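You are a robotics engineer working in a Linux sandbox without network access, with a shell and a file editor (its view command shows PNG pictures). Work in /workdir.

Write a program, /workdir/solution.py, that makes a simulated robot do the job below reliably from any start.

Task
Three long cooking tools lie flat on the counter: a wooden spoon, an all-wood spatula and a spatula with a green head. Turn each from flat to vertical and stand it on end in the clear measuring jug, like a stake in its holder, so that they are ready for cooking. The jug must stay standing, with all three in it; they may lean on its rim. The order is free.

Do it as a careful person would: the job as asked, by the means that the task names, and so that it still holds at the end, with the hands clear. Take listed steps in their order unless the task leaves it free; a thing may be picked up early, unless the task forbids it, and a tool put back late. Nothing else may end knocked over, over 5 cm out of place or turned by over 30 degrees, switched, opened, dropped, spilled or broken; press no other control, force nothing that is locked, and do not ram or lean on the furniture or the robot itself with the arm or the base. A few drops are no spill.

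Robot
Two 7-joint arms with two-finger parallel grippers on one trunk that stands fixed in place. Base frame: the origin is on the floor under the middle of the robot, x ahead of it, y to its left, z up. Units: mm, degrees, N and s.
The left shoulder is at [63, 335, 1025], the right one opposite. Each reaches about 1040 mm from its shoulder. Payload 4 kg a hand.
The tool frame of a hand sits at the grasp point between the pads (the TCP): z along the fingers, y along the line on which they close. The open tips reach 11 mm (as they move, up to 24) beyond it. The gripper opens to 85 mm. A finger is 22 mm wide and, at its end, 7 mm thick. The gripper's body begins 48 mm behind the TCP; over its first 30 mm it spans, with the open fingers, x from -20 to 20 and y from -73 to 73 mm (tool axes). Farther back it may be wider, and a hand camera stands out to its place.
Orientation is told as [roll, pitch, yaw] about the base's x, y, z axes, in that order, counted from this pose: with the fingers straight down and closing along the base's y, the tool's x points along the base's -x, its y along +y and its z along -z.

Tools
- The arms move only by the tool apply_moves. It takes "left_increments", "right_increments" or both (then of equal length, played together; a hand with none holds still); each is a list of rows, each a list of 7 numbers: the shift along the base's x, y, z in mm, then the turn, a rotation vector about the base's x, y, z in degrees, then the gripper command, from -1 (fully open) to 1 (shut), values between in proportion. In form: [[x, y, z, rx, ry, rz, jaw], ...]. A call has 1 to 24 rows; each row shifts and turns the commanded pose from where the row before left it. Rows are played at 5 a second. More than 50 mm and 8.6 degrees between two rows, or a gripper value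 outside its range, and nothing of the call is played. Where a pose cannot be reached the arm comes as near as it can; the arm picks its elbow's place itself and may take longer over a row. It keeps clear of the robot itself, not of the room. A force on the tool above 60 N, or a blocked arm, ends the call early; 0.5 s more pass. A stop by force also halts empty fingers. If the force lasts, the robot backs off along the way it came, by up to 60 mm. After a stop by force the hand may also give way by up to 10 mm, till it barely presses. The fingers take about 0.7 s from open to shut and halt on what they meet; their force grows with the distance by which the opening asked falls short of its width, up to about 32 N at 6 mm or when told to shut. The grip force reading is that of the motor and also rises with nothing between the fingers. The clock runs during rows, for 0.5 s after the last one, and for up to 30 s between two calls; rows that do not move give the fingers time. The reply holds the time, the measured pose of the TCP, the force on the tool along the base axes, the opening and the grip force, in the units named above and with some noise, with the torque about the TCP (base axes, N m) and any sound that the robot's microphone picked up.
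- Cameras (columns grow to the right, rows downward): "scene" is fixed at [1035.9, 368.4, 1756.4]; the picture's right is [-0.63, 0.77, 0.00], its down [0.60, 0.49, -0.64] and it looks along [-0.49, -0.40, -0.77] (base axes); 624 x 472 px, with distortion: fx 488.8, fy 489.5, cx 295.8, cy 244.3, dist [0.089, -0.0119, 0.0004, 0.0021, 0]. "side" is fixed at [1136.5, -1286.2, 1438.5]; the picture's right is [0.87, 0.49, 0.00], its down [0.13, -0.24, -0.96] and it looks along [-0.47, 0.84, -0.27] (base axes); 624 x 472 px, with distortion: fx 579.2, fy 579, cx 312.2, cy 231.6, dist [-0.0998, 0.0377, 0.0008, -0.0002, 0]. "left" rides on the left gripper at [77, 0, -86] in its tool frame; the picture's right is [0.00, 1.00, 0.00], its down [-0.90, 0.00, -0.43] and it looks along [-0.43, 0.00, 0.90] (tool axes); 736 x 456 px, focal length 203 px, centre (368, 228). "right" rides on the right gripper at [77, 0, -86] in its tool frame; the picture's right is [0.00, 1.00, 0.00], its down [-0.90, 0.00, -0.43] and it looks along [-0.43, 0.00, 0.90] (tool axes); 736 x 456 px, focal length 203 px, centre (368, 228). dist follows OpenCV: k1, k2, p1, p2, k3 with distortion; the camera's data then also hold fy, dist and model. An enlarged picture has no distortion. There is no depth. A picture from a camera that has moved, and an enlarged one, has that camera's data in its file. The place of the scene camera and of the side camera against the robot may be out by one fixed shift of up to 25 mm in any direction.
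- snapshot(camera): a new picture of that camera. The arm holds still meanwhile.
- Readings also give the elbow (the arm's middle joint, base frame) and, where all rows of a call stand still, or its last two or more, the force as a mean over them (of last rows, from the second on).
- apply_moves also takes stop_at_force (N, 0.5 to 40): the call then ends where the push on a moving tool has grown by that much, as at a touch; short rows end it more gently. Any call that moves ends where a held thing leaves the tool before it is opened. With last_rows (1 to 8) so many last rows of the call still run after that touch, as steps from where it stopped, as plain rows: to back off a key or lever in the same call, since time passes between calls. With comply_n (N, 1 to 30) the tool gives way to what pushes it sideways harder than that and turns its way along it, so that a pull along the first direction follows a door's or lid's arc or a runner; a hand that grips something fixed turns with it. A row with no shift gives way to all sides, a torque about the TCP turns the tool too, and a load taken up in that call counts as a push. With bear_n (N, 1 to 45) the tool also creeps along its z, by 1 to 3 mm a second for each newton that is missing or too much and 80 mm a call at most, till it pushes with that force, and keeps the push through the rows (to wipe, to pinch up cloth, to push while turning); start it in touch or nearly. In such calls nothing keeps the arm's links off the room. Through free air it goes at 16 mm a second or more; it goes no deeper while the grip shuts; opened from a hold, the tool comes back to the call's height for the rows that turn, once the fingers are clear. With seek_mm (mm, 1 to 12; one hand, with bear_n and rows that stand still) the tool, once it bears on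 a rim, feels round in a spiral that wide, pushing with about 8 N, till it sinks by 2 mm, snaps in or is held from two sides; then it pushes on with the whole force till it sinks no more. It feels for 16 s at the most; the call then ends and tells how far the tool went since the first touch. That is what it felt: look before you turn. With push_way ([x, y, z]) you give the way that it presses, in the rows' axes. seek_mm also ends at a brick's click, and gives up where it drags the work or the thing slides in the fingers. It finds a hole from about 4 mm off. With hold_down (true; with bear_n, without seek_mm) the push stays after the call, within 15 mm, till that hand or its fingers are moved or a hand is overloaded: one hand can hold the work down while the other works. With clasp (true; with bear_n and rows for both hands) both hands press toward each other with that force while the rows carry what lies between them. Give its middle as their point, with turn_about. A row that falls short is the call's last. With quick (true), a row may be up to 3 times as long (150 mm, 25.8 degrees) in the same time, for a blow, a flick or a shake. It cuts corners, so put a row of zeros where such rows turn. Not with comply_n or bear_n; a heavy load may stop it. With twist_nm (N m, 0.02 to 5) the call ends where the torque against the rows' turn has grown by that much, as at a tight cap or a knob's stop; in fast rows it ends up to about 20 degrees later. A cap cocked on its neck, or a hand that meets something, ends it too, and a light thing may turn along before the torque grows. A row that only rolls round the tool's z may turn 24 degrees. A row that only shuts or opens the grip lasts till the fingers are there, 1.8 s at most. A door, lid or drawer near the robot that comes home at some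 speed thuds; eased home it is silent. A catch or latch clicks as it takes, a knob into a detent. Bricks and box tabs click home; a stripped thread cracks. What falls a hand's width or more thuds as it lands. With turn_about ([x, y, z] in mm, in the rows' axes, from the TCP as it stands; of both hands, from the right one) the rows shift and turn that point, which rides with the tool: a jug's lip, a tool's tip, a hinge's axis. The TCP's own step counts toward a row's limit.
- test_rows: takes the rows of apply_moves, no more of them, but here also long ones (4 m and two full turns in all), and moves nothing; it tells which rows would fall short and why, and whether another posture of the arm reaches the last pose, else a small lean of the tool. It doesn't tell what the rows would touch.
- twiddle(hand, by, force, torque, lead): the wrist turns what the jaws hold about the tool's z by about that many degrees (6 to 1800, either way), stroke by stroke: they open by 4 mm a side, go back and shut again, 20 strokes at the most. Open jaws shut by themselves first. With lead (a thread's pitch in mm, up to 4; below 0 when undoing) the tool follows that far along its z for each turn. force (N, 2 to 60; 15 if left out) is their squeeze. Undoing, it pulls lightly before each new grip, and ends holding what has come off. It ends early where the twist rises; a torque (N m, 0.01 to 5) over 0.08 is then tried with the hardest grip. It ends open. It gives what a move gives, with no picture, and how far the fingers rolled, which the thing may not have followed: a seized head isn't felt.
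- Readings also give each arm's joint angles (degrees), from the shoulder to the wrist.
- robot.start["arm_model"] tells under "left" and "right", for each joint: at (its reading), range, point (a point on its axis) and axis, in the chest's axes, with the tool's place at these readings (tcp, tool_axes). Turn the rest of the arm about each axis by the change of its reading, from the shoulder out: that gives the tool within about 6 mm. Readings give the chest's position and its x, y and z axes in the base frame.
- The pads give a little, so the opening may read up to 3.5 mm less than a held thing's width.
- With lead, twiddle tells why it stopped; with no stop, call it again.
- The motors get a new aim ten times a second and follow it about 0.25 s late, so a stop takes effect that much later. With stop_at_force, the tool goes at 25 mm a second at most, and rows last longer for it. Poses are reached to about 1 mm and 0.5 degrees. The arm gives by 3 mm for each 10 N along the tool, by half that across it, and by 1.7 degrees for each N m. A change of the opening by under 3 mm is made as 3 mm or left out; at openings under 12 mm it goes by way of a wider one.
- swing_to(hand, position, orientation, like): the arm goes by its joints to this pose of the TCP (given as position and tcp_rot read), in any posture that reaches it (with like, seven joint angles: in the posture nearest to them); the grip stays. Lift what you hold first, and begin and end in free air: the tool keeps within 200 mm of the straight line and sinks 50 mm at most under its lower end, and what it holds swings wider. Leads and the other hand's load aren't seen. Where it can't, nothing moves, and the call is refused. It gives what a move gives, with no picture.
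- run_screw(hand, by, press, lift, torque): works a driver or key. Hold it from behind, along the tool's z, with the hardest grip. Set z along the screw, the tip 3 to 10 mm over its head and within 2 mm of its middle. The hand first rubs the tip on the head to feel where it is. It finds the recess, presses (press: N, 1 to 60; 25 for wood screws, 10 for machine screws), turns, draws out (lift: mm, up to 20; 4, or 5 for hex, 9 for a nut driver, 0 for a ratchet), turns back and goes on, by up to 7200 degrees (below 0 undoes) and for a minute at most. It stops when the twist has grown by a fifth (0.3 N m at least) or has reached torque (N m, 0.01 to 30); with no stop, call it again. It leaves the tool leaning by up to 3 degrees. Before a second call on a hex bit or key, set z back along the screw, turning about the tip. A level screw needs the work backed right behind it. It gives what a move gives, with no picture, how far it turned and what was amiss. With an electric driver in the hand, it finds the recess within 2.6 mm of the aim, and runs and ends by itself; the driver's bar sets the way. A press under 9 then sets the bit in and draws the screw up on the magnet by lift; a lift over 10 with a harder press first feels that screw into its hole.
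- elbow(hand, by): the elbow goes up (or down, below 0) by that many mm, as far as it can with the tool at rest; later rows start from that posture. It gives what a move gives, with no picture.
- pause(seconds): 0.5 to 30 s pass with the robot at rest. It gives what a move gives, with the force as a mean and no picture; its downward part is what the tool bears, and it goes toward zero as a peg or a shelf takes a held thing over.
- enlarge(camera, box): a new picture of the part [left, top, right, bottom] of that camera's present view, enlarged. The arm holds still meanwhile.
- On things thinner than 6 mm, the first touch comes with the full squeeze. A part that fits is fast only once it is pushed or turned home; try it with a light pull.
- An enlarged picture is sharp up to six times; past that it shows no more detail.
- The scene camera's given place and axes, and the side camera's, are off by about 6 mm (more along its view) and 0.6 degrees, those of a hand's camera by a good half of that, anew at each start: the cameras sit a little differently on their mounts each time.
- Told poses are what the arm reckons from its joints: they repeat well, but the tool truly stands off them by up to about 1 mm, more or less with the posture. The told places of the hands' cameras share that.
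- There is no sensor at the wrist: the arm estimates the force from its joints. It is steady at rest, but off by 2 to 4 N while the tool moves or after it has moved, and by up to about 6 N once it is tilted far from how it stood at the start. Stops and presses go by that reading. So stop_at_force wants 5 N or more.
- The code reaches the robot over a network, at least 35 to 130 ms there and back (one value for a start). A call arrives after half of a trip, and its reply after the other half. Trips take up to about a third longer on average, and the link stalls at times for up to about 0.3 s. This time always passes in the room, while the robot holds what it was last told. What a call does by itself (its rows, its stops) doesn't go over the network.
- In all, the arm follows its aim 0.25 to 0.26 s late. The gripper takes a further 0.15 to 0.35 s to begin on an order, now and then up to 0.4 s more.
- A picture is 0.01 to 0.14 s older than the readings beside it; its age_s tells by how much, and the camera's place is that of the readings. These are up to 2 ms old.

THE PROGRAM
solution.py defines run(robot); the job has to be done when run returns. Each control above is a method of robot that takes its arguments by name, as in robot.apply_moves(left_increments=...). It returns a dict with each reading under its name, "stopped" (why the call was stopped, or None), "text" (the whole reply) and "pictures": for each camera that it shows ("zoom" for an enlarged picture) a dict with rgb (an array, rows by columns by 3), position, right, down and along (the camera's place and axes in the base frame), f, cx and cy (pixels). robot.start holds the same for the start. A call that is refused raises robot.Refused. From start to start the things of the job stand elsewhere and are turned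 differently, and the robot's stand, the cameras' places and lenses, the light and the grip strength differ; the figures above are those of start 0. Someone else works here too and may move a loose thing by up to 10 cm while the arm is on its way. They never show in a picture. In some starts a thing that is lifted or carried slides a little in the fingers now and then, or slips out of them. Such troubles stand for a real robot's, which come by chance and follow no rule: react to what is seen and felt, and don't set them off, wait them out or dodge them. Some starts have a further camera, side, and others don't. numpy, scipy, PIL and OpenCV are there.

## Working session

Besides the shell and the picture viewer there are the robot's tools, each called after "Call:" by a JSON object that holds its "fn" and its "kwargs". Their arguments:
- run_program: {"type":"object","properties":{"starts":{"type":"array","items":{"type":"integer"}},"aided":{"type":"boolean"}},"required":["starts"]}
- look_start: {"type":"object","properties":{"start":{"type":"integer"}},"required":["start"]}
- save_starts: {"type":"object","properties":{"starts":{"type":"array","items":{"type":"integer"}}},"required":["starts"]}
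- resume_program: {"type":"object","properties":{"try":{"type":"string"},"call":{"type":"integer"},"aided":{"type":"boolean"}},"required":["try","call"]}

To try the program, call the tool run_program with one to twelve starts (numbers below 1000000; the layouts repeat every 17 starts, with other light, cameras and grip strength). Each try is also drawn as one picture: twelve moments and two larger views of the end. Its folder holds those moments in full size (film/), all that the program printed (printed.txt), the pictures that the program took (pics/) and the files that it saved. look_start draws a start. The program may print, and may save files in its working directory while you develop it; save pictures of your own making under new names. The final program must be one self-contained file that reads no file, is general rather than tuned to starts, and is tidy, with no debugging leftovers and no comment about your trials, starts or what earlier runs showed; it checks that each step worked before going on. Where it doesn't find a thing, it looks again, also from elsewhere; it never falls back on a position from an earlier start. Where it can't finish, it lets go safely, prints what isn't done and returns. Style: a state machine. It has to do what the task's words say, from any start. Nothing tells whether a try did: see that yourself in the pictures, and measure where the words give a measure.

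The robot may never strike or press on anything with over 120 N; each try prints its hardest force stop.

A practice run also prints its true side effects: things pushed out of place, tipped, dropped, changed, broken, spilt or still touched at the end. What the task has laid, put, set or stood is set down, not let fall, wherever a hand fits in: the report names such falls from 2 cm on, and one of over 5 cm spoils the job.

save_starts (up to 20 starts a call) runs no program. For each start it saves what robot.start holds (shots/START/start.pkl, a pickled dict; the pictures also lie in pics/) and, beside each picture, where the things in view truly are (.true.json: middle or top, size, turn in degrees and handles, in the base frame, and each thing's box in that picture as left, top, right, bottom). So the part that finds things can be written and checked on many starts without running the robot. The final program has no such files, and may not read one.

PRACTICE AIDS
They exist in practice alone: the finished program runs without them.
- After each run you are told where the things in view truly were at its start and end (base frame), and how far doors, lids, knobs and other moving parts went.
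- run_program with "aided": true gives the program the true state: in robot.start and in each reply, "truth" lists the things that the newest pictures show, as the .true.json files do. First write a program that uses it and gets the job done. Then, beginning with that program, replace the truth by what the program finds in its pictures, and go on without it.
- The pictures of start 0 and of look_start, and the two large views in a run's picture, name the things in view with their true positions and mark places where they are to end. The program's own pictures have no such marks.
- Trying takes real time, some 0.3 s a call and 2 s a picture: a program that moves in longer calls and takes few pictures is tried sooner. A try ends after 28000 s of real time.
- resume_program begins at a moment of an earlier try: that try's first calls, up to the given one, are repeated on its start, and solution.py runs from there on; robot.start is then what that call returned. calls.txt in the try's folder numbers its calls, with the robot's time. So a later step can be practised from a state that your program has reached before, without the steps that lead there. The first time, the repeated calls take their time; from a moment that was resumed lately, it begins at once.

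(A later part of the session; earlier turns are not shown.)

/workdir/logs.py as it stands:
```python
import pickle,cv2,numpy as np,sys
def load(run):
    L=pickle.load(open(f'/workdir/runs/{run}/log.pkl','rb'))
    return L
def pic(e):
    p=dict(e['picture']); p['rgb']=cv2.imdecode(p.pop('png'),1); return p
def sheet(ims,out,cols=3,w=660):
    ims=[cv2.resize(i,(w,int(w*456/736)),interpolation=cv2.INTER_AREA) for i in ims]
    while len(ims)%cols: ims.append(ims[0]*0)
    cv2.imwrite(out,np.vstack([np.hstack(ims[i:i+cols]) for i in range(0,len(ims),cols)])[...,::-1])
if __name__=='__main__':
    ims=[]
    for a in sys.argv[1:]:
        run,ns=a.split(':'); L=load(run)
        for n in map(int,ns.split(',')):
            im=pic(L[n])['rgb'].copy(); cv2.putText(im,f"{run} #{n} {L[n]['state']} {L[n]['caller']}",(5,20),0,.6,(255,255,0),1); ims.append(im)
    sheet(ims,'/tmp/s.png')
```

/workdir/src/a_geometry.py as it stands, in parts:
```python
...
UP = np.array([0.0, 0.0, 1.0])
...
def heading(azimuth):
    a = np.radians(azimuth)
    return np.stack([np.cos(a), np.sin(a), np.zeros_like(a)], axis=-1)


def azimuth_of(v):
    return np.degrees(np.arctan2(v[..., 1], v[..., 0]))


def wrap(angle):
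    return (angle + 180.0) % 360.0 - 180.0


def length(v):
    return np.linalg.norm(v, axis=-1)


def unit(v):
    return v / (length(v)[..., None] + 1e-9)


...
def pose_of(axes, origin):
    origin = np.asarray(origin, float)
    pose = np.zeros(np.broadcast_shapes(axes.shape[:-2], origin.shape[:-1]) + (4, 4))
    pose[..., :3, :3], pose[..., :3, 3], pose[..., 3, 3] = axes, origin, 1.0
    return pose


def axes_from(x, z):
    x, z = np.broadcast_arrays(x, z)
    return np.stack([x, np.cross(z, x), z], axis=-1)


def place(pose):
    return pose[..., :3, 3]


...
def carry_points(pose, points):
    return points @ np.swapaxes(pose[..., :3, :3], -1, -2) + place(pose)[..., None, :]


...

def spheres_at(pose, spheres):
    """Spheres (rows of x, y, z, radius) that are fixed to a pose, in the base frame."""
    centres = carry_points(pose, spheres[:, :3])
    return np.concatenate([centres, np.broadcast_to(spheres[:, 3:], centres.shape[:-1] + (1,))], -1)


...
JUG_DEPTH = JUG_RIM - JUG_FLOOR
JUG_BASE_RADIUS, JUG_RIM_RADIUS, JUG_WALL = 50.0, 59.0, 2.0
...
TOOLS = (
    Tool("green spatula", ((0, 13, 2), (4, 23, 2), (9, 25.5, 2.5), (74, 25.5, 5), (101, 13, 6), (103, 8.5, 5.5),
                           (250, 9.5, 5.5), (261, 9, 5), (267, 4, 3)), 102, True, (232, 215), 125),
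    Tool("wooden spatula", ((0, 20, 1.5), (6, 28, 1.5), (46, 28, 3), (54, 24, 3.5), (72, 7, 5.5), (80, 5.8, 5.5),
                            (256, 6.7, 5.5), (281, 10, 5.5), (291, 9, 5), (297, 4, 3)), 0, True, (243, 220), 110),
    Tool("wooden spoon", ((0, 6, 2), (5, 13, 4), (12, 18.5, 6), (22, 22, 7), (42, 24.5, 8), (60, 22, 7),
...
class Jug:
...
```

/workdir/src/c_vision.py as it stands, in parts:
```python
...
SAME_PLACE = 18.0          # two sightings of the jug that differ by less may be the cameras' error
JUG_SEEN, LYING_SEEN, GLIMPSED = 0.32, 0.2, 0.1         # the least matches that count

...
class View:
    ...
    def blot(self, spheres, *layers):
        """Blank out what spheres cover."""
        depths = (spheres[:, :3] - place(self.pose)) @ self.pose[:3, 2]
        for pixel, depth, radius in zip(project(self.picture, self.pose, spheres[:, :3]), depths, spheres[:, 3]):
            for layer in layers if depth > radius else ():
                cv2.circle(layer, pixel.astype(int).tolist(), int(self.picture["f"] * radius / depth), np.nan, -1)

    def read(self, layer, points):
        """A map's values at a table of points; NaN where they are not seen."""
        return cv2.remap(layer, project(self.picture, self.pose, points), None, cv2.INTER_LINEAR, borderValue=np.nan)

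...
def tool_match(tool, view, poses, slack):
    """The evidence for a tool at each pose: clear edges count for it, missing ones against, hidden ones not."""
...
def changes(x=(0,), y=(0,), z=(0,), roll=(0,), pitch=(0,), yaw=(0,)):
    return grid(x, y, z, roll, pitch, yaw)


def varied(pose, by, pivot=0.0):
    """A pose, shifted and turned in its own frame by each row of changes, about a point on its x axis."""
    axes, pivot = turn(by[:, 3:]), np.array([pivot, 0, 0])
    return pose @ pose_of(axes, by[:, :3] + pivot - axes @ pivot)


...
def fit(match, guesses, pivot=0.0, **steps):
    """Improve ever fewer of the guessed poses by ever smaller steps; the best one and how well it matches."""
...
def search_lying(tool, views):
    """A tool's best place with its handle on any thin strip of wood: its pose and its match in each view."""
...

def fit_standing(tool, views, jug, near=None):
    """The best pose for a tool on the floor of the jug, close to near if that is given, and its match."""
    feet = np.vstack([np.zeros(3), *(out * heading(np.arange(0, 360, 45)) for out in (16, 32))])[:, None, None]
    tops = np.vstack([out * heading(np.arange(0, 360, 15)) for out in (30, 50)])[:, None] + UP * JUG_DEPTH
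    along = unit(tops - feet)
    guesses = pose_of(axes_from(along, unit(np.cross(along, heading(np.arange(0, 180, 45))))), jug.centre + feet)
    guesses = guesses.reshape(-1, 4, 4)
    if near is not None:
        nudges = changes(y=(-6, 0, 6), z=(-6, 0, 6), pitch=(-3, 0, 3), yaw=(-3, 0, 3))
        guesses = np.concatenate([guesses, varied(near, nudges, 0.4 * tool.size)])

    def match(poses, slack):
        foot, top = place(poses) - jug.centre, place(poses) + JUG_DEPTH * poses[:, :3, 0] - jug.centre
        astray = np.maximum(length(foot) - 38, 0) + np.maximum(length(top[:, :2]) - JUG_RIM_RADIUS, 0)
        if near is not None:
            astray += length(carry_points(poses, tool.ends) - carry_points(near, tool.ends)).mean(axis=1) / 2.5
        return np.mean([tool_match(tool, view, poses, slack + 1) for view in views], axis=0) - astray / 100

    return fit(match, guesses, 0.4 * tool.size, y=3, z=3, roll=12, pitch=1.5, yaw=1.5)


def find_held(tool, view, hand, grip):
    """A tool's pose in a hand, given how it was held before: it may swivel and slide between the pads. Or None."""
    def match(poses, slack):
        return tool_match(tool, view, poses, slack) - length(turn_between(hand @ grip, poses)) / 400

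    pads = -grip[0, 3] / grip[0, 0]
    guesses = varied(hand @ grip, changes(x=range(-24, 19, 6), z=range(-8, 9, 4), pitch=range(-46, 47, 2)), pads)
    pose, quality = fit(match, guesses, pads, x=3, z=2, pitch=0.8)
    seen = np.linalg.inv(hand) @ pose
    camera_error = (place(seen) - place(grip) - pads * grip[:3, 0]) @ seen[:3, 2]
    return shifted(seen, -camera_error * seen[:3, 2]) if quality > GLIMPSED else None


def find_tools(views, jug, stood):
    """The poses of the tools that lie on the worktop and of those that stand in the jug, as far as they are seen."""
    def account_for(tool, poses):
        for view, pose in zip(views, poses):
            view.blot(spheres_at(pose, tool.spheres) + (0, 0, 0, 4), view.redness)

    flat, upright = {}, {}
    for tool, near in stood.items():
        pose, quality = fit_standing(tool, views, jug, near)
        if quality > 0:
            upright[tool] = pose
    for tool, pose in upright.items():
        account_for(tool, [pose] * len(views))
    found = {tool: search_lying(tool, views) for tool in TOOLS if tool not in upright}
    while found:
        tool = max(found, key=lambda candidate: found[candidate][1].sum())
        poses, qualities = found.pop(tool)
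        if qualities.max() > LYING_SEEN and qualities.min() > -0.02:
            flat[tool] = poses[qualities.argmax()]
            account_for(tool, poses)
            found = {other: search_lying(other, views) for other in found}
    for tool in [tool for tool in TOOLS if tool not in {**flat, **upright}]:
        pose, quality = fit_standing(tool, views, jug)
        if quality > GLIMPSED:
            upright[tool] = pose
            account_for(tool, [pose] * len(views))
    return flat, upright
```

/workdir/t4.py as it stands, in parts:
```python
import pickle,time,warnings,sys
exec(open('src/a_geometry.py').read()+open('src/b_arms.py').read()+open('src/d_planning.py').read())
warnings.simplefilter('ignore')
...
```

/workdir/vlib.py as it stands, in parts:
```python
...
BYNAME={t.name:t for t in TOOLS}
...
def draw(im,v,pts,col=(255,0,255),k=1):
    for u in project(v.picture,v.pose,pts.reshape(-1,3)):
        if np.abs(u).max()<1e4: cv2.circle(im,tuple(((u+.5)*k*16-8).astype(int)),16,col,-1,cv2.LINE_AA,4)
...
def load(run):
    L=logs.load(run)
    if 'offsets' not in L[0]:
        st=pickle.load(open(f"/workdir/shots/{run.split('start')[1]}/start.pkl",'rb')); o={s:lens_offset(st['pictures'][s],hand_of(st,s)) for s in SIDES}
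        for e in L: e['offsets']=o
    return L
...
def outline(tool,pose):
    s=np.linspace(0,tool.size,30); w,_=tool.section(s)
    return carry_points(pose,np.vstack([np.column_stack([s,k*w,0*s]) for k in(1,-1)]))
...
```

```bash
cd /workdir; cp -r src src_013; python - <<'E'
import re
p='src/c_vision.py'; s=open(p).read()
old=s[s.index('def fit_standing('):s.index('def find_held(')]
new='''def fit_standing(tool, views, jug, near):
    """The best pose for a tool on the floor of the jug, if possible close to the pose near, and its match."""
    feet = np.vstack([np.zeros(3), *(out * heading(np.arange(0, 360, 45)) for out in (18, 35))])[:, None, None]
    tops = np.vstack([out * heading(np.arange(0, 360, 15)) for out in (32, 52)])[:, None] + UP * JUG_DEPTH
    along = unit(tops - feet)
    guesses = pose_of(axes_from(along, unit(np.cross(along, heading(np.arange(0, 180, 45))))), jug.centre + feet)
    guesses = guesses.reshape(-1, 4, 4)
    if near is not None:
        nudges = changes(y=(-6, 0, 6), z=(-6, 0, 6), pitch=(-3, 0, 3), yaw=(-3, 0, 3))
        guesses = np.concatenate([guesses, varied(near, nudges, 0.4 * tool.size)])

    def match(poses, slack):
        foot, top = place(poses) - jug.centre, place(poses) + JUG_DEPTH * poses[:, :3, 0] - jug.centre
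        astray = np.maximum(length(foot) - 40, 0) + np.maximum(length(top[:, :2]) - JUG_RIM_RADIUS, 0)
        if near is not None:
            moved = length(carry_points(poses, tool.ends) - carry_points(near, tool.ends)).mean(axis=1)
            astray += 8 * np.tanh(moved / 20)
        return np.mean([tool_match(tool, view, poses, slack + 1) for view in views], axis=0) - astray / 100

    return fit(match, guesses, 0.4 * tool.size, y=3, z=3, roll=12, pitch=1.5, yaw=1.5)


def account_for(tool, views, poses):
    """Blank a tool that has been found out of the views, so that no other is taken for it."""
    for view, pose in zip(views, poses):
        view.blot(spheres_at(pose, tool.spheres) + (0, 0, 0, 4), view.redness)


def find_standing(views, jug, sought, least):
    """The poses of the sought tools that are seen in the jug. Each is sought near its given pose or None."""
    sought, upright = dict(sought), {}
    while sought:
        fits = {tool: fit_standing(tool, views, jug, near) for tool, near in sought.items()}
        tool = max(fits, key=lambda candidate: fits[candidate][1])
        if fits[tool][1] < least:
            break
        upright[tool] = fits[tool][0]
        account_for(tool, views, [upright[tool]] * len(views))
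        del sought[tool]
    return upright


'''
s=s.replace(old,new)
old=s[s.index('def find_tools('):]
new='''def find_tools(views, jug, stood):
    """The poses of the tools that lie on the worktop and of those that stand in the jug, as far as they are seen."""
    flat, upright = {}, find_standing(views, jug, stood, STILL_THERE)
    found = {tool: search_lying(tool, views) for tool in TOOLS if tool not in upright}
    while found:
        tool = max(found, key=lambda candidate: found[candidate][1].sum())
        poses, qualities = found.pop(tool)
        if qualities.max() > LYING_SEEN and qualities.min() > -0.02:
            flat[tool] = poses[qualities.argmax()]
            account_for(tool, views, poses)
            found = {other: search_lying(other, views) for other in found}
    missing = [tool for tool in TOOLS if tool not in {**flat, **upright}]
    return flat, {**upright, **find_standing(views, jug, dict.fromkeys(missing), GLIMPSED)}
'''
s=s.replace(old,new)
s=s.replace("JUG_SEEN, LYING_SEEN, GLIMPSED = 0.32, 0.2, 0.1         # the least matches that count","JUG_SEEN, LYING_SEEN, GLIMPSED, STILL_THERE = 0.32, 0.2, 0.1, 0.02      # the least matches that count")
open(p,'w').write(s)
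E
cat > trel.py <<'E'
from vlib import *
import time
Q=[]
_fs=fit_standing
def fit_standing(t,*a):
    r=_fs(t,*a); Q.append((t,r[1])); return r
runs=[os.path.basename(os.path.dirname(f)) for f in sorted(glob.glob('/workdir/runs/01[1-9]*/log.pkl'))]
part=int(sys.argv[1]); out=[]
for run in runs[part::2]:
    L=load(run); belief={}
    for n,e in enumerate(L):
        if e['caller'] in('release','<listcomp>') and e['state']=='release' and e['camera']=='left' and e['caller']!='jug_has_moved':
            V=[view(e),view(L[n+1])]; jug=Jug(*e['jug']); T=BYNAME[e['job']['tool']]
            sought={BYNAME[k]:belief.get(k,e['poses'][k]) for k in e['stood']}; sought[T]=e['poses'][T.name]
            Q.clear(); t0=time.time(); up=find_standing(V,jug,sought,-1); q=dict(Q)
            g=e['job']['goal']
            s=f"{run} #{n} {T.name[:10]} {e['job']['side'][0]} plan {azimuth_of(g[:3,0]):.0f} spout{wrap(azimuth_of(g[:3,0])-jug.handle-180):+.0f} |"
            for t,p in up.items():
                mv=length(carry_points(p,t.ends)-carry_points(sought[t],t.ends)); belief[t.name]=p
                s+=f" {'*' if t is T else ''}{t.name[:10]} q{q[t]:.2f} lean {np.degrees(np.arccos(p[2,0])):.0f} az {azimuth_of(p[:3,0]):.0f} mv {mv[0]:.0f},{mv[1]:.0f}{' <<<' if mv.max()>35 else ''};"
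            print(s,round(time.time()-t0,1),flush=True)
E
(python trel.py 0 > /tmp/r0.txt 2>&1 & python trel.py 1 > /tmp/r1.txt 2>&1; wait); sort -s -k1,1 /tmp/r0.txt /tmp/r1.txt | sed 's/wooden //g; s/ spat / /g; s/_start/_/' | cut -c1-210
```

```text
                                                 ~^^^
                                                 ~^^^
    s+=f" {'*' if t is T else ''}{t.name[:10]} q{q[t]:.2f} lean {np.degrees(np.arccos(p[2,0])):.0f} az {azimuth_of(p[:3,0]):.0f} mv {mv[0]:.0f},{mv[1]:.0f}{' <<<' if mv.max()>35 else ''};"
    s+=f" {'*' if t is T else ''}{t.name[:10]} q{q[t]:.2f} lean {np.degrees(np.arccos(p[2,0])):.0f} az {azimuth_of(p[:3,0]):.0f} mv {mv[0]:.0f},{mv[1]:.0f}{' <<<' if mv.max()>35 else ''};"
  File "/workdir/trel.py", line 20, in <module>
  File "/workdir/trel.py", line 20, in <module>
KeyError: Tool(name='green spatula', outline=((0, 13, 2), (4, 23, 2), (9, 25.5, 2.5), (74, 25.5, 5), (101, 13, 6), (103, 8.5, 5.5), (250, 9.5, 5.5), (261, 9, 5), (267, 4, 3)), green_to=102, flat_end=True, holds
KeyError: Tool(name='green spatula', outline=((0, 13, 2), (4, 23, 2), (9, 25.5, 2.5), (74, 25.5, 5), (101, 13, 6), (103, 8.5, 5.5), (250, 9.5, 5.5), (261, 9, 5), (267, 4, 3)), green_to=102, flat_end=True, holds
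Traceback (most recent call last):
Traceback (most recent call last):
```

```bash
cd /workdir; sed -i 's/^runs=/import vlib; vlib.fit_standing=fit_standing\nruns=/' trel.py; (python trel.py 0 > /tmp/r0.txt 2>&1 & python trel.py 1 > /tmp/r1.txt 2>&1; wait); sort -s -k1,1 /tmp/r0.txt /tmp/r1.txt | sed 's/wooden //g; s/ spat / /g; s/_start/_/; s/lean /L/g' | cut -c1-210
```

```text
011_37 #15 green l plan 45 spout+123 | *green q0.32 L13 az 50 mv 2,11; 0.2
011_37 #26 spo r plan 165 spout-117 | *spo q0.38 L16 az 162 mv 5,7; green q0.29 L12 az 47 mv 1,7; 0.6
011_37 #41 spa r plan -90 spout-12 | spo q0.31 L17 az 164 mv 3,2; green q0.22 L12 az 47 mv 1,1; *spa q0.04 L24 az -90 mv 30,45 <<<; 1.2
011_38 #15 green l plan 15 spout-159 | *green q0.31 L8 az 12 mv 6,7; 0.2
011_38 #26 spa r plan -120 spout+66 | *spa q0.41 L10 az -120 mv 1,1; green q0.28 L7 az 15 mv 3,4; 0.6
011_38 #37 spo r plan 120 spout-54 | *spo q0.36 L17 az 122 mv 6,15; spa q0.21 L11 az -104 mv 8,7; green q0.17 L8 az 13 mv 7,6; 1.2
011_39 #11 green l plan 15 spout+162 | *green q0.43 L12 az 15 mv 1,5; 0.2
011_39 #30 spa r plan -135 spout+12 | *spa q0.52 L14 az -143 mv 8,11; green q0.30 L12 az 20 mv 1,6; 0.6
011_39 #41 spo r plan 120 spout-93 | *spo q0.45 L16 az 120 mv 4,8; spa q0.28 L15 az -137 mv 5,5; green q0.26 L12 az 19 mv 1,1; 1.5
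011_42 #11 green l plan 0 spout-177 | *green q0.39 L12 az 2 mv 8,1; 0.2
011_42 #30 spa l plan 135 spout-42 | *spa q0.47 L10 az 137 mv 6,2; green q0.36 L12 az -5 mv 4,3; 0.6
011_42 #45 spo l plan -120 spout+63 | green q0.41 L12 az -5 mv 2,2; *spo q0.28 L17 az -116 mv 4,14; spa q0.20 L11 az 131 mv 3,8; 1.2
012_34 #11 green l plan 15 spout-9 | *green q0.44 L13 az 15 mv 1,13; 0.2
012_34 #22 spa r plan -120 spout-144 | *spa q0.42 L15 az -116 mv 11,13; green q0.34 L13 az 15 mv 3,3; 0.6
012_34 #33 spo r plan 105 spout+81 | *spo q0.42 L14 az 103 mv 2,4; spa q0.25 L12 az -123 mv 3,17; green q0.15 L11 az 21 mv 1,13; 1.2
012_35 #13 green r plan 15 spout+177 | *green q0.46 L12 az 16 mv 2,6; 0.2
012_35 #24 spa r plan -120 spout+42 | *spa q0.43 L8 az -123 mv 10,2; green q0.28 L11 az 18 mv 6,9; 0.6
012_35 #35 spo r plan 150 spout-48 | *spo q0.43 L14 az 152 mv 2,5; green q0.40 L11 az 16 mv 9,7; spa q0.21 L8 az -136 mv 1,10; 1.2
012_36 #17 green l plan 30 spout-150 | *green q0.45 L10 az 30 mv 1,1; 0.2
012_36 #28 spa l plan 165 spout-15 | green q0.50 L11 az 30 mv 1,2; *spa q0.44 L12 az 161 mv 1,8; 0.6
012_36 #39 spo r plan -75 spout+105 | *spo q0.48 L16 az -77 mv 5,8; spa q0.40 L12 az 160 mv 1,3; green q0.32 L11 az 30 mv 1,1; 1.2
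012_40 #15 green r plan -165 spout-15 | *green q0.30 L10 az -169 mv 5,3; 0.2
012_40 #36 spa l plan -30 spout+120 | *spa q0.40 L11 az -30 mv 1,1; green q0.26 L7 az -171 mv 8,3; 0.6
012_40 #47 spo r plan 90 spout-120 | *spo q0.30 L15 az 97 mv 7,5; green q0.21 L6 az -177 mv 2,3; spa q0.17 L9 az -27 mv 2,7; 1.2
012_41 #11 green r plan 30 spout+132 | *green q0.35 L12 az 30 mv 3,5; 0.2
012_41 #22 spa r plan 165 spout-93 | *spa q0.49 L12 az 167 mv 2,4; green q0.31 L12 az 30 mv 2,2; 0.6
012_41 #33 spo r plan -75 spout+27 | *spo q0.49 L15 az -70 mv 5,3; green q0.33 L13 az 30 mv 1,2; spa q0.25 L12 az 167 mv 1,1; 1.2
012_43 #43 green l plan 30 spout+156 | *green q0.43 L12 az 32 mv 4,4; 0.2
012_43 #58 spa l plan 165 spout-69 | *spa q0.49 L11 az 165 mv 5,1; green q0.39 L12 az 30 mv 2,1; 0.6
012_43 #69 spo r plan -75 spout+51 | *spo q0.41 L15 az -72 mv 3,8; green q0.32 L13 az 30 mv 1,2; spa q0.19 L12 az 163 mv 1,3; 1.1
012_44 #13 green l plan 0 spout+0 | *green q0.36 L15 az -1 mv 4,18; 0.2
012_44 #24 spa r plan -120 spout-120 | *spa q0.49 L12 az -117 mv 7,4; green q0.37 L15 az -1 mv 3,3; 0.6
012_44 #35 spo r plan 105 spout+105 | *spo q0.46 L15 az 110 mv 7,2; spa q0.36 L14 az -115 mv 4,3; green q0.24 L16 az -3 mv 1,4; 1.2
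012_45 #11 green l plan 0 spout-174 | *green q0.39 L8 az -3 mv 13,2; 0.2
012_45 #22 spa l plan 135 spout-39 | *spa q0.36 L12 az 133 mv 2,6; green q0.31 L9 az -3 mv 1,2; 0.6
012_45 #33 spo r plan -90 spout+96 | *spo q0.37 L15 az -92 mv 5,1; spa q0.29 L13 az 131 mv 8,1; green q0.19 L9 az 5 mv 4,5; 1.2
012_46 #11 green l plan 0 spout+66 | *green q0.43 L13 az 3 mv 6,7; 0.2
012_46 #22 spo r plan 120 spout-174 | *spo q0.44 L15 az 123 mv 1,6; green q0.32 L13 az -2 mv 1,5; 0.6
012_46 #33 spa r plan -135 spout-69 | *spa q0.47 L14 az -134 mv 8,8; green q0.41 L12 az -1 mv 5,1; spo q0.35 L15 az 117 mv 2,9; 1.2
012_47 #20 spa l plan 0 spout+12 | *spa q0.46 L13 az -7 mv 4,11; 0.2
012_47 #34 green r plan -135 spout-147 | spa q0.37 L14 az 6 mv 26,33; *green q0.17 L12 az -133 mv 2,7; 0.6
012_47 #45 spo r plan 120 spout+108 | *spo q0.33 L16 az 121 mv 3,7; spa q0.29 L14 az 8 mv 1,2; green q0.06 L12 az -120 mv 6,11; 1.2
012_48 #11 green l plan 0 spout+87 | *green q0.47 L11 az 0 mv 3,4; 0.2
012_48 #22 spa r plan -150 spout-63 | *spa q0.53 L12 az -150 mv 1,5; green q0.38 L11 az 4 mv 5,2; 0.6
012_48 #33 spo r plan 105 spout-168 | *spo q0.37 L15 az 108 mv 7,3; green q0.29 L12 az 0 mv 1,8; spa q0.11 L14 az -156 mv 23,18; 1.2
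012_49 #23 green l plan 0 spout-174 | *green q0.38 L11 az 2 mv 2,5; 0.2
012_49 #42 spo r plan -90 spout+96 | *spo q0.46 L15 az -88 mv 3,3; green q0.40 L11 az -2 mv 0,4; 0.6
012_49 #57 spa r plan 180 spout+6 | spo q0.48 L15 az -89 mv 1,1; green q0.35 L11 az -2 mv 1,1; *spa q0.28 L14 az 173 mv 4,23; 1.2
013_47 #11 spa l plan 0 spout+3 | *spa q0.40 L35 az -0 mv 65,67 <<<; 0.2
013_47 #26 green r plan 180 spout-177 | *green q0.26 L31 az 2 mv 16,171 <<<; spa q0.06 L33 az 1 mv 3,7; 0.6
013_47 #51 spo l plan 75 spout+78 | *spo q0.43 L27 az 58 mv 50,29 <<<; green q0.24 L27 az 2 mv 6,11; 0.6
013_50 #11 green l plan -15 spout+57 | *green q0.44 L11 az -14 mv 1,3; 0.2
013_50 #22 spa r plan -150 spout-78 | green q0.42 L10 az -15 mv 6,1; *spa q0.37 L12 az -151 mv 6,1; 0.6
013_50 #33 spo r plan 105 spout+177 | *spo q0.52 L15 az 106 mv 7,3; green q0.38 L13 az -16 mv 2,11; spa q0.11 L12 az -141 mv 1,11; 1.2
013_52 #11 spa r plan 60 spout-138 | *spa q0.33 L16 az 63 mv 12,16; 0.2
013_52 #26 spo r plan -75 spout+87 | spa q0.47 L16 az 67 mv 3,3; *spo q0.37 L14 az -75 mv 2,0; 0.6
013_52 #37 green r plan -165 spout-3 | spa q0.47 L16 az 67 mv 1,1; spo q0.46 L13 az -76 mv 0,4; *green q0.22 L13 az -167 mv 3,13; 1.2
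013_53 #11 spa r plan 30 spout-150 | *spa q0.35 L15 az 30 mv 12,9; 0.2
013_53 #22 spo r plan -105 spout+75 | spa q0.46 L14 az 33 mv 4,0; *spo q0.43 L14 az -106 mv 2,0; 0.6
013_53 #33 green l plan 150 spout-30 | spo q0.40 L15 az -106 mv 3,1; *green q0.36 L11 az 156 mv 5,4; spa q0.37 L14 az 32 mv 5,4; 1.2
013_54 #11 spa r plan 75 spout+156 | *spa q0.40 L14 az 77 mv 6,12; 0.2
013_54 #22 green l plan -150 spout-69 | spa q0.41 L13 az 78 mv 1,5; *green q0.31 L11 az -152 mv 3,5; 0.6
013_54 #37 spo l plan -45 spout+36 | spa q0.42 L13 az 75 mv 4,1; *spo q0.36 L16 az -47 mv 8,7; green q0.16 L11 az -156 mv 1,4; 1.2
013_55 #11 green l plan 15 spout-159 | *green q0.40 L9 az 17 mv 1,5; 0.2
013_55 #26 spa l plan 150 spout-24 | *spa q0.43 L12 az 148 mv 0,6; green q0.34 L9 az 19 mv 0,2; 0.6
013_55 #37 spo r plan -75 spout+111 | green q0.37 L9 az 19 mv 1,1; *spo q0.28 L16 az -74 mv 4,6; spa q0.19 L13 az 149 mv 4,1; 1.2
013_57 #11 green l plan 0 spout+150 | *green q0.40 L11 az -0 mv 5,6; 0.2
013_57 #22 spa r plan -135 spout+15 | *spa q0.53 L13 az -138 mv 2,11; green q0.40 L10 az -2 mv 2,6; 0.6
013_57 #37 spo r plan 105 spout-105 | *spo q0.42 L16 az 108 mv 11,16; green q0.29 L10 az 3 mv 4,1; spa q0.28 L13 az -135 mv 2,7; 1.2
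013_59 #11 green l plan 0 spout-177 | *green q0.39 L11 az -3 mv 10,9; 0.2
013_59 #22 spa r plan 180 spout+3 | green q0.45 L10 az 2 mv 9,3; *spa q-0.10 L15 az -11 mv 37,167 <<<; 0.6
013_59 #33 spo r plan -75 spout+108 | *spo q0.33 L14 az -79 mv 6,2; green q0.25 L11 az -4 mv 12,3; spa q-0.03 L15 az -9 mv 0,2; 1.2
013_60 #15 green l plan -15 spout+111 | *green q0.49 L12 az -15 mv 1,6; 0.2
013_60 #26 spo l plan -135 spout-9 | *spo q0.42 L18 az -143 mv 7,17; green q0.39 L12 az -15 mv 1,1; 0.6
013_60 #45 spa l plan 135 spout-99 | *spa q0.40 L10 az 135 mv 2,2; green q0.39 L11 az -13 mv 3,1; spo q0.27 L19 az -136 mv 2,14; 1.2
013_64 #11 spa l plan 180 spout-180 | *spa q0.40 L13 az -180 mv 6,8; 0.2
013_64 #30 green r plan -105 spout-105 | spa q0.33 L16 az 141 mv 7,48 <<<; *green q0.31 L11 az -107 mv 1,2; 0.6
013_64 #45 spo l plan 75 spout+75 | *spo q0.30 L15 az 78 mv 5,1; spa q0.27 L15 az 142 mv 6,8; green q0.22 L10 az -107 mv 6,5; 1.2
013_66 #19 green l plan 15 spout-159 | *green q0.27 L10 az 19 mv 2,1; 0.2
013_66 #30 spa r plan -120 spout+66 | *spa q0.35 L27 az -123 mv 43,45 <<<; green q0.26 L11 az 19 mv 1,2; 0.6
013_66 #41 spo r plan 120 spout-54 | *spo q0.21 L15 az 117 mv 6,6; green q0.17 L11 az 26 mv 5,8; spa q0.10 L20 az -124 mv 21,17; 1.2
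013_67 #11 green l plan 165 spout-123 | *green q0.30 L11 az 165 mv 2,5; 0.2
013_67 #22 spa r plan -105 spout-33 | *spa q0.30 L10 az -106 mv 2,2; green q0.17 L11 az 163 mv 0,3; 0.6
013_67 #37 spo l plan 75 spout+147 | spa q0.34 L12 az -98 mv 1,15; *spo q0.28 L16 az 78 mv 7,4; green q0.23 L11 az 165 mv 6,7; 1.2
```

```bash
cd /workdir; python logs.py 013_start59:19,22,23 013_start66:27,30,31 011_start37:38,41,42; for r in 013_start59 013_start66; do grep -B8 -A3 "^RELEASE" runs/$r/trace.txt | sed -n 14,26p | cut -c1-190; done
```

```text
      apply_moves right 140.5 [ 703.  188. 1268.] [ 55.  47.  -6.  42. -99. -60.  99.] off 3 F [0.6, -1.2, 1.7] w 12.5  
      pic 19 {'camera': 'left', 'box': [331, 24, 499, 269]}
    * find_held a 20.9 was 20.9 tip [-229.   -0.  110.] was [-236.   -0.  113.] q 0.39
      pic 20 {'camera': 'left', 'box': [291, 168, 435, 319]}
    * find_jug (array([794., 199.]), np.float64(336.0)) q 0.43
      apply_moves right 142.1 [ 708.  190. 1268.] [ 55.  48.  -6.  40. -99. -59.  99.] off 1 F [0.0, -1.4, 1.8] w 12.5  
      apply_moves right 146.0 [ 708.  190. 1189.] [ 55.  48.  -3.  52. -93. -57.  84.] off 4 F [-0.1, -1.7, 2.2] w 12.5  
      apply_moves right 149.7 [ 707.  189. 1161.] [ 56.  49.  -2.  56. -90. -56.  78.] off 23 F [1.0, -1.2, 4.5] w 12.5 stopped in row 15 (right hand): the force on the tool changed by as mu
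RELEASE 149.7
      apply_moves right 151.1 [ 707.  190. 1161.] [ 56.  49.  -2.  56. -90. -56.  78.] off 1 F [2.2, -1.6, 2.9] w 40.3  
      apply_moves right 152.8 [ 633.  190. 1174.] [ 61.  43.  -3.  66. -90. -62.  73.] off 5 F [-1.3, -1.9, 3.7] w 40.3  
      pic 21 {'camera': 'left', 'box': [290, 168, 435, 319]}
--
      apply_moves right 250.7 [ 680.   75. 1240.] [ 17.  40.  -2.  93.  40. -75. -29.] off 3 F [1.7, 0.6, 0.3] w 12.4  
      pic 27 {'camera': 'left', 'box': [332, 26, 502, 269]}
    * find_held a -10.9 was -10.7 tip [-222.    0.  -21.] was [-233.    0.  -23.] q 0.45
      pic 28 {'camera': 'left', 'box': [301, 169, 426, 302]}
    * find_jug (array([721., 150.]), np.float64(9.0)) q 0.6
      apply_moves right 252.1 [ 681.   77. 1241.] [ 17.  40.  -2.  93.  41. -74. -29.] off 1 F [1.2, 0.6, 0.7] w 12.4  
      apply_moves right 256.0 [ 680.   76. 1158.] [ 16.  49.  -3.  95.  40. -83. -21.] off 4 F [2.4, 1.8, 2.0] w 12.0  
      apply_moves right 259.4 [ 681.   76. 1135.] [ 16.  52.  -3.  94.  40. -85. -20.] off 22 F [2.2, 2.9, 2.1] w 12.0 stopped in row 14 (right hand): the force on the tool changed by as muc
RELEASE 259.4
      apply_moves right 260.6 [ 681.   76. 1134.] [ 16.  52.  -3.  95.  40. -85. -20.] off 1 F [2.2, 2.5, 1.8] w 40.0  
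      apply_moves right 262.2 [ 646.   15. 1134.] [ 11.  49.  -2. 105.  45. -92. -18.] off 5 F [2.6, 3.4, 1.2] w 40.0  
      pic 29 {'camera': 'left', 'box': [301, 169, 426, 302]}
--
```

View /tmp/s.png

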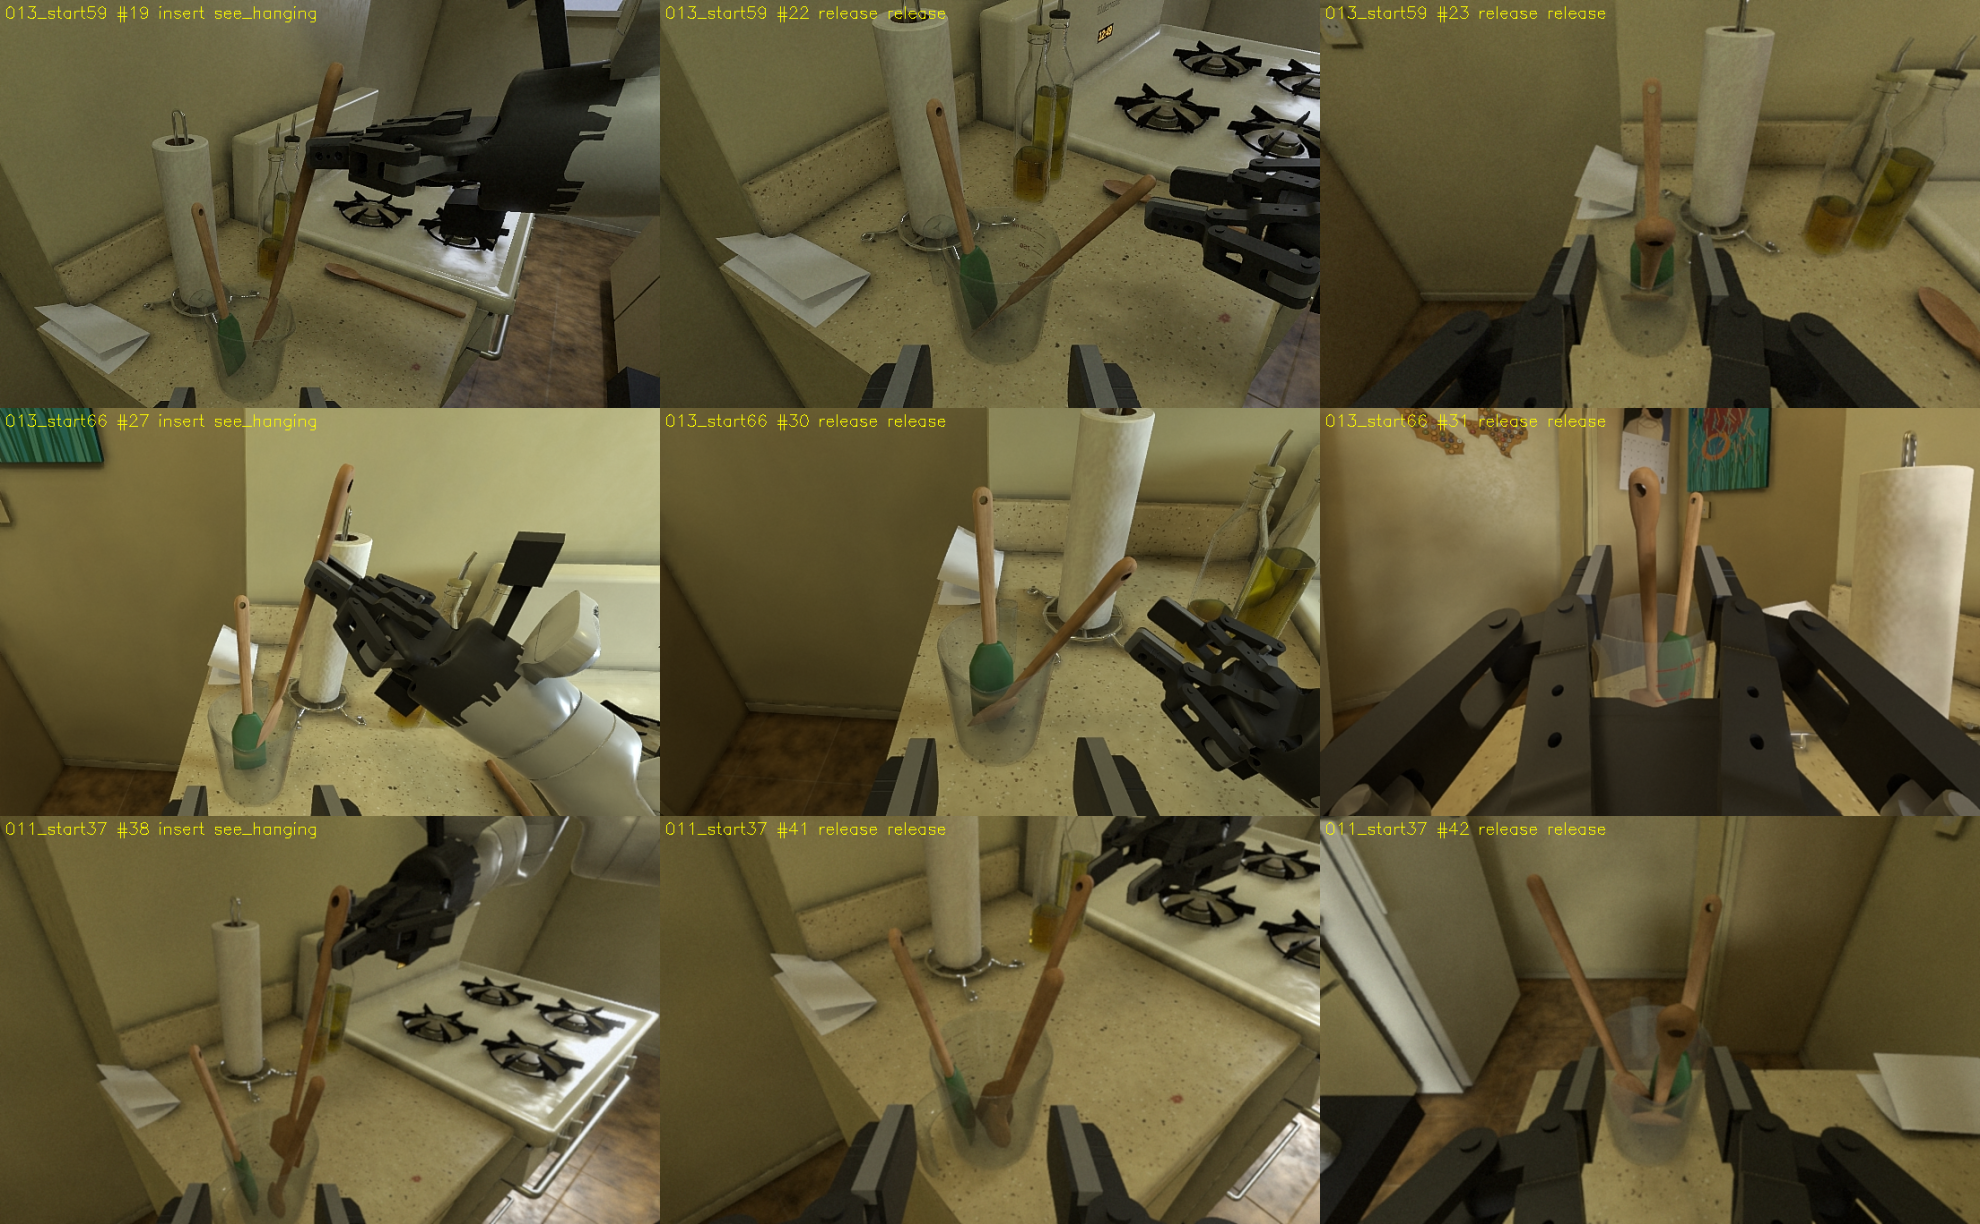

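```bash
cd /workdir; cat > t9.py <<'E'
from vlib import *
run,n=sys.argv[1],int(sys.argv[2]); T=TOOLS[int(sys.argv[3])]
L=load(run); e=L[n]; V=[view(e),view(L[n+1])]; jug=Jug(*e['jug']); ims=[]
for vs in ([V[0]],[V[1]],V):
    p,q=fit_standing(T,vs,jug,None)
    print(q,place(p)-jug.centre,np.degrees(np.arccos(p[2,0])),azimuth_of(p[:3,0]),[tool_match(T,v,p[None],2.5) for v in V])
    for v in V:
        im=v.picture['rgb'].copy(); draw(im,v,outline(T,p)); ims.append(im)
ims=ims[::2]+ims[1::2]
for v in V: ims.append(cv2.cvtColor(np.clip(np.nan_to_num(v.redness)*400+80,0,255).astype('uint8'),cv2.COLOR_GRAY2RGB))
sheet(ims,'/tmp/s.png')
E
python t9.py 013_start59 22 1
```

```text
0.38001437948895717 [35.2 -9.7  1.9] 12.618361220951371 103.54315463957583 [array([0.4]), array([-0.3])]
0.566667028009318 [35.7  2.9  0.7] 35.11592189323215 -176.91947615162005 [array([-0.]), array([0.6])]
0.1764646967113564 [28.  -0.9 -2.2] 10.877366587946524 -5.421403083653834 [array([0.2]), array([0.1])]
```

View /tmp/s.png

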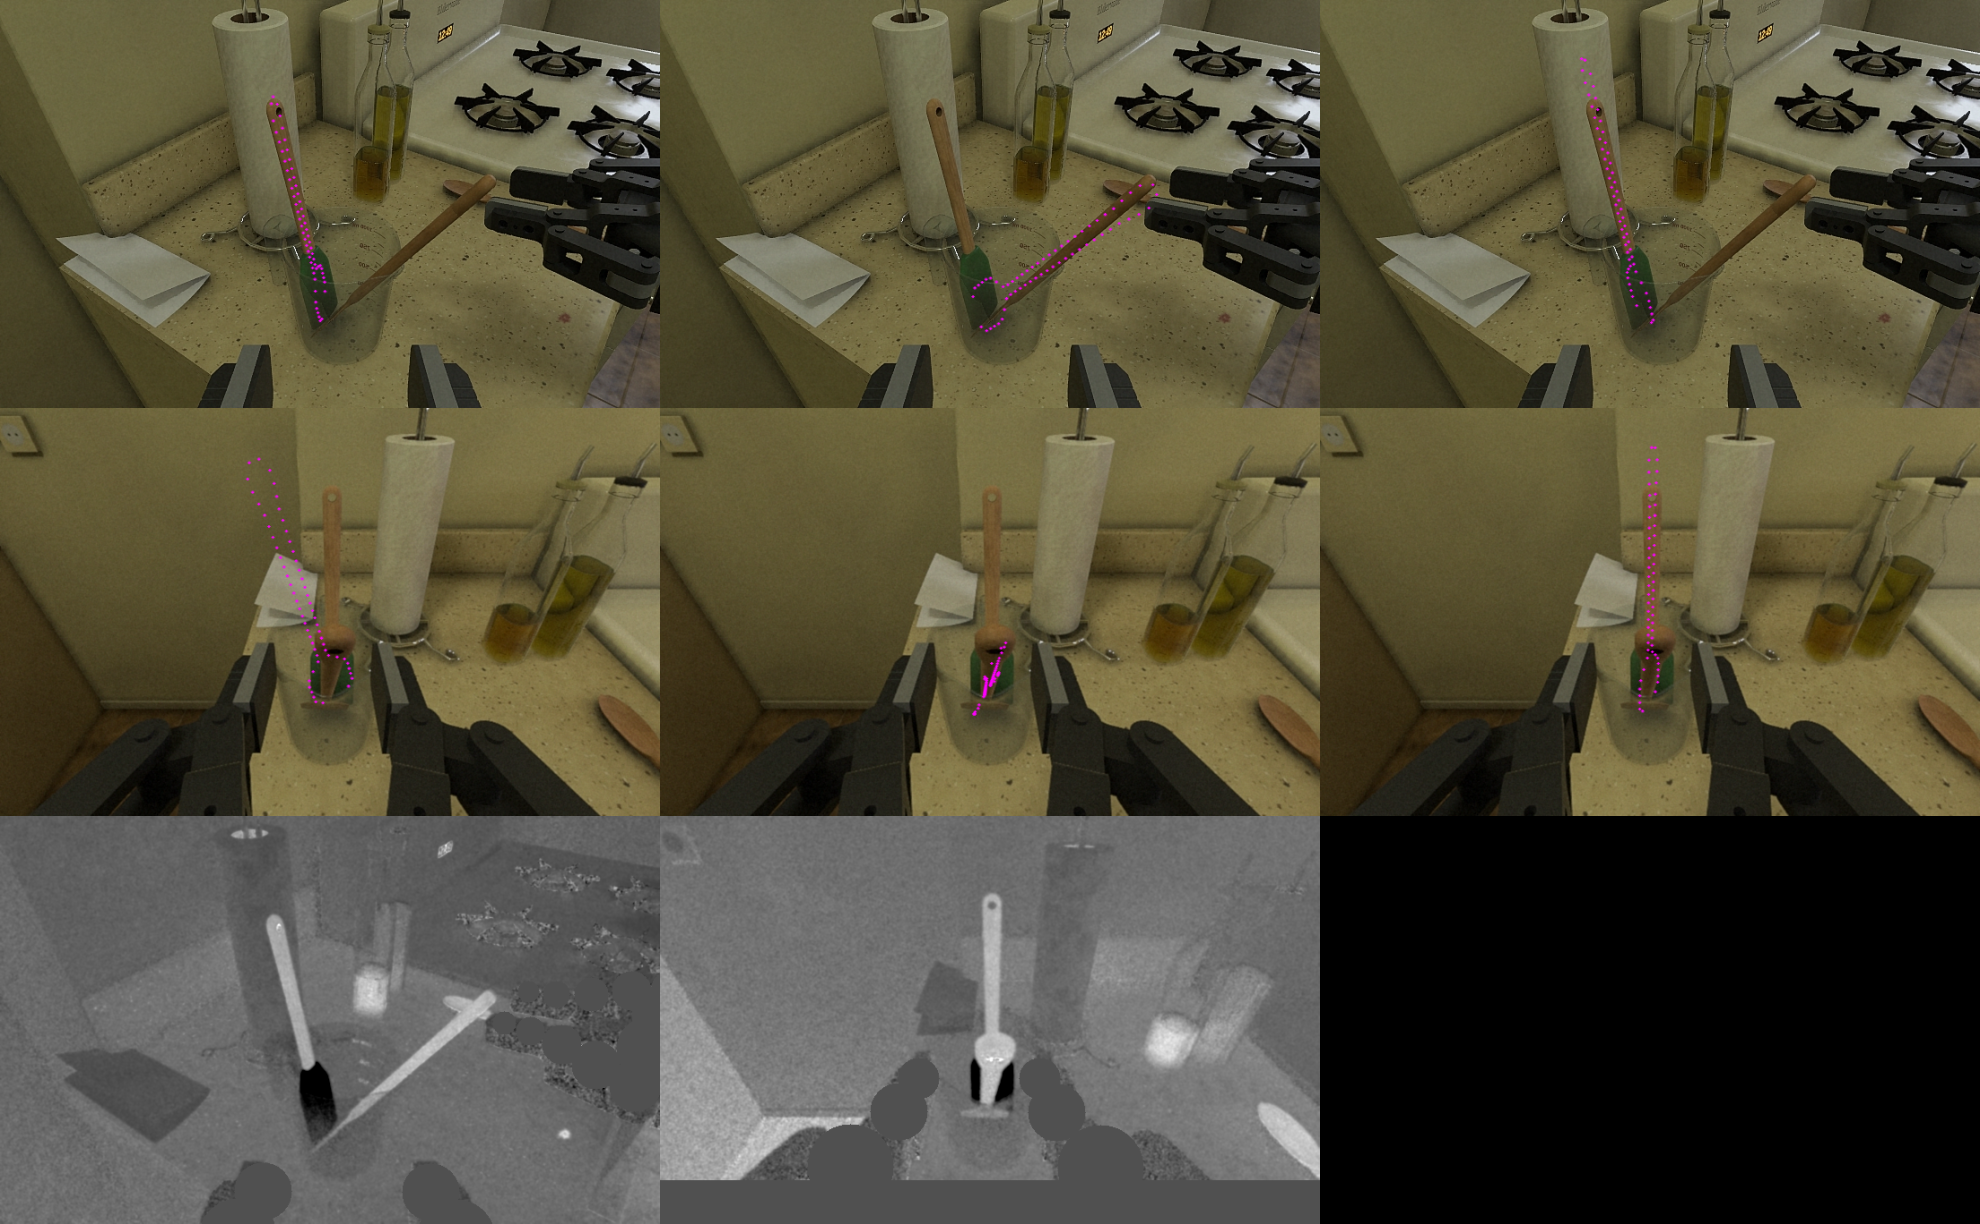

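```bash
cd /workdir; python - <<'E'
p='src/c_vision.py'; s=open(p).read()
old=s[s.index('    feet = np.vstack([np.zeros(3), *(out * heading(np.arange(0, 360, 45)) for out in (18, 35))'):s.index('    if near is not None:\n        nudges')]
new='''    feet, tops = rings((0, 14, 27, 39), 14)[:, None, None], rings((38, 50, 61), 8)[:, None] + UP * JUG_DEPTH
    along = unit(tops - feet)
    faces = unit(np.cross(along, heading(azimuth_of(along) + (30, 90, 150))))
    guesses = pose_of(axes_from(along, faces), jug.centre + feet).reshape(-1, 4, 4)
'''
s=s.replace(old,new)
open(p,'w').write(s)
p='src/a_geometry.py'; s=open(p).read()
s=s.replace('''def spheres_at(pose''','''def rings(radii, spacing):
    """Level points round the origin, at these radii and about this far apart."""
    return np.vstack([r * heading(np.linspace(0, 360, int(2 * np.pi * r / spacing) + 1, False)) for r in radii])


def spheres_at(pose''')
open(p,'w').write(s)
E
cp /tmp/r0.txt /tmp/r0a.txt; cp /tmp/r1.txt /tmp/r1a.txt
(python trel.py 0 > /tmp/r0.txt 2>&1 & python trel.py 1 > /tmp/r1.txt 2>&1; wait); cat > cmpq.py <<'E'
import re,sys,numpy as np
def rd(fs):
    D={}
    for f in fs:
        for l in open(f):
            k=tuple(l.split()[:2])
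            for m in re.finditer(r'(\w+ \w+) q(-?[\d.]+) lean (\d+) az (-?\d+) mv (\d+),(\d+)',l): D[k+(m[1],)]=tuple(map(float,m.groups()[1:]))
    return D
A,B=rd(['/tmp/r0a.txt','/tmp/r1a.txt']),rd(['/tmp/r0.txt','/tmp/r1.txt'])
for k in sorted(B):
    if k in A and (abs(A[k][0]-B[k][0])>.06 or B[k][0]<.12 or max(B[k][3:])>30): print(k,A[k],B[k])
print(np.mean([A[k][0] for k in A]),np.mean([B[k][0] for k in A]))
E
python cmpq.py; tail -3 /tmp/r0.txt
```

```text
('011_start37', '#41', 'wooden spa') (0.04, 24.0, -90.0, 30.0, 45.0) (0.05, 21.0, -94.0, 27.0, 29.0)
('012_start40', '#47', 'wooden spa') (0.17, 9.0, -27.0, 2.0, 7.0) (0.28, 10.0, -30.0, 3.0, 6.0)
('012_start40', '#47', 'wooden spo') (0.3, 15.0, 97.0, 7.0, 5.0) (0.2, 15.0, 90.0, 2.0, 2.0)
('012_start47', '#34', 'wooden spa') (0.37, 14.0, 6.0, 26.0, 33.0) (0.4, 15.0, 8.0, 24.0, 37.0)
('012_start47', '#45', 'green spat') (0.06, 12.0, -120.0, 6.0, 11.0) (0.08, 12.0, -130.0, 1.0, 4.0)
('012_start47', '#45', 'wooden spa') (0.29, 14.0, 8.0, 1.0, 2.0) (0.36, 15.0, 8.0, 2.0, 2.0)
('012_start48', '#33', 'wooden spa') (0.11, 14.0, -156.0, 23.0, 18.0) (0.11, 13.0, -165.0, 32.0, 15.0)
('012_start49', '#57', 'wooden spa') (0.28, 14.0, 173.0, 4.0, 23.0) (0.35, 14.0, 174.0, 3.0, 23.0)
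('013_start47', '#11', 'wooden spa') (0.4, 35.0, -0.0, 65.0, 67.0) (0.39, 34.0, -1.0, 65.0, 67.0)
('013_start47', '#26', 'green spat') (0.26, 31.0, 2.0, 16.0, 171.0) (0.34, 31.0, 1.0, 16.0, 173.0)
('013_start47', '#26', 'wooden spa') (0.06, 33.0, 1.0, 3.0, 7.0) (0.11, 34.0, -0.0, 9.0, 7.0)
('013_start47', '#51', 'wooden spo') (0.43, 27.0, 58.0, 50.0, 29.0) (0.43, 27.0, 58.0, 51.0, 30.0)
('013_start50', '#33', 'wooden spa') (0.11, 12.0, -141.0, 1.0, 11.0) (0.11, 12.0, -141.0, 1.0, 11.0)
('013_start59', '#22', 'wooden spa') (-0.1, 15.0, -11.0, 37.0, 167.0) (0.2, 30.0, -174.0, 42.0, 67.0)
('013_start59', '#33', 'wooden spa') (-0.03, 15.0, -9.0, 0.0, 2.0) (0.33, 28.0, -168.0, 13.0, 7.0)
('013_start64', '#30', 'wooden spa') (0.33, 16.0, 141.0, 7.0, 48.0) (0.31, 17.0, 142.0, 12.0, 48.0)
('013_start66', '#30', 'wooden spa') (0.35, 27.0, -123.0, 43.0, 45.0) (0.34, 27.0, -123.0, 44.0, 43.0)
('013_start66', '#41', 'wooden spa') (0.1, 20.0, -124.0, 21.0, 17.0) (0.1, 20.0, -125.0, 23.0, 20.0)
0.3384431137724551 0.34532934131736526
013_start66 #19 green spat l plan 15 spout-159 | *green spat q0.27 lean 10 az 19 mv 2,1; 0.4
013_start66 #30 wooden spa r plan -120 spout+66 | *wooden spa q0.34 lean 27 az -123 mv 44,43 <<<; green spat q0.26 lean 10 az 20 mv 1,1; 1.2
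013_start66 #41 wooden spo r plan 120 spout-54 | *wooden spo q0.23 lean 17 az 116 mv 11,9; green spat q0.17 lean 11 az 23 mv 8,7; wooden spa q0.10 lean 20 az -125 mv 23,20; 2.3
```

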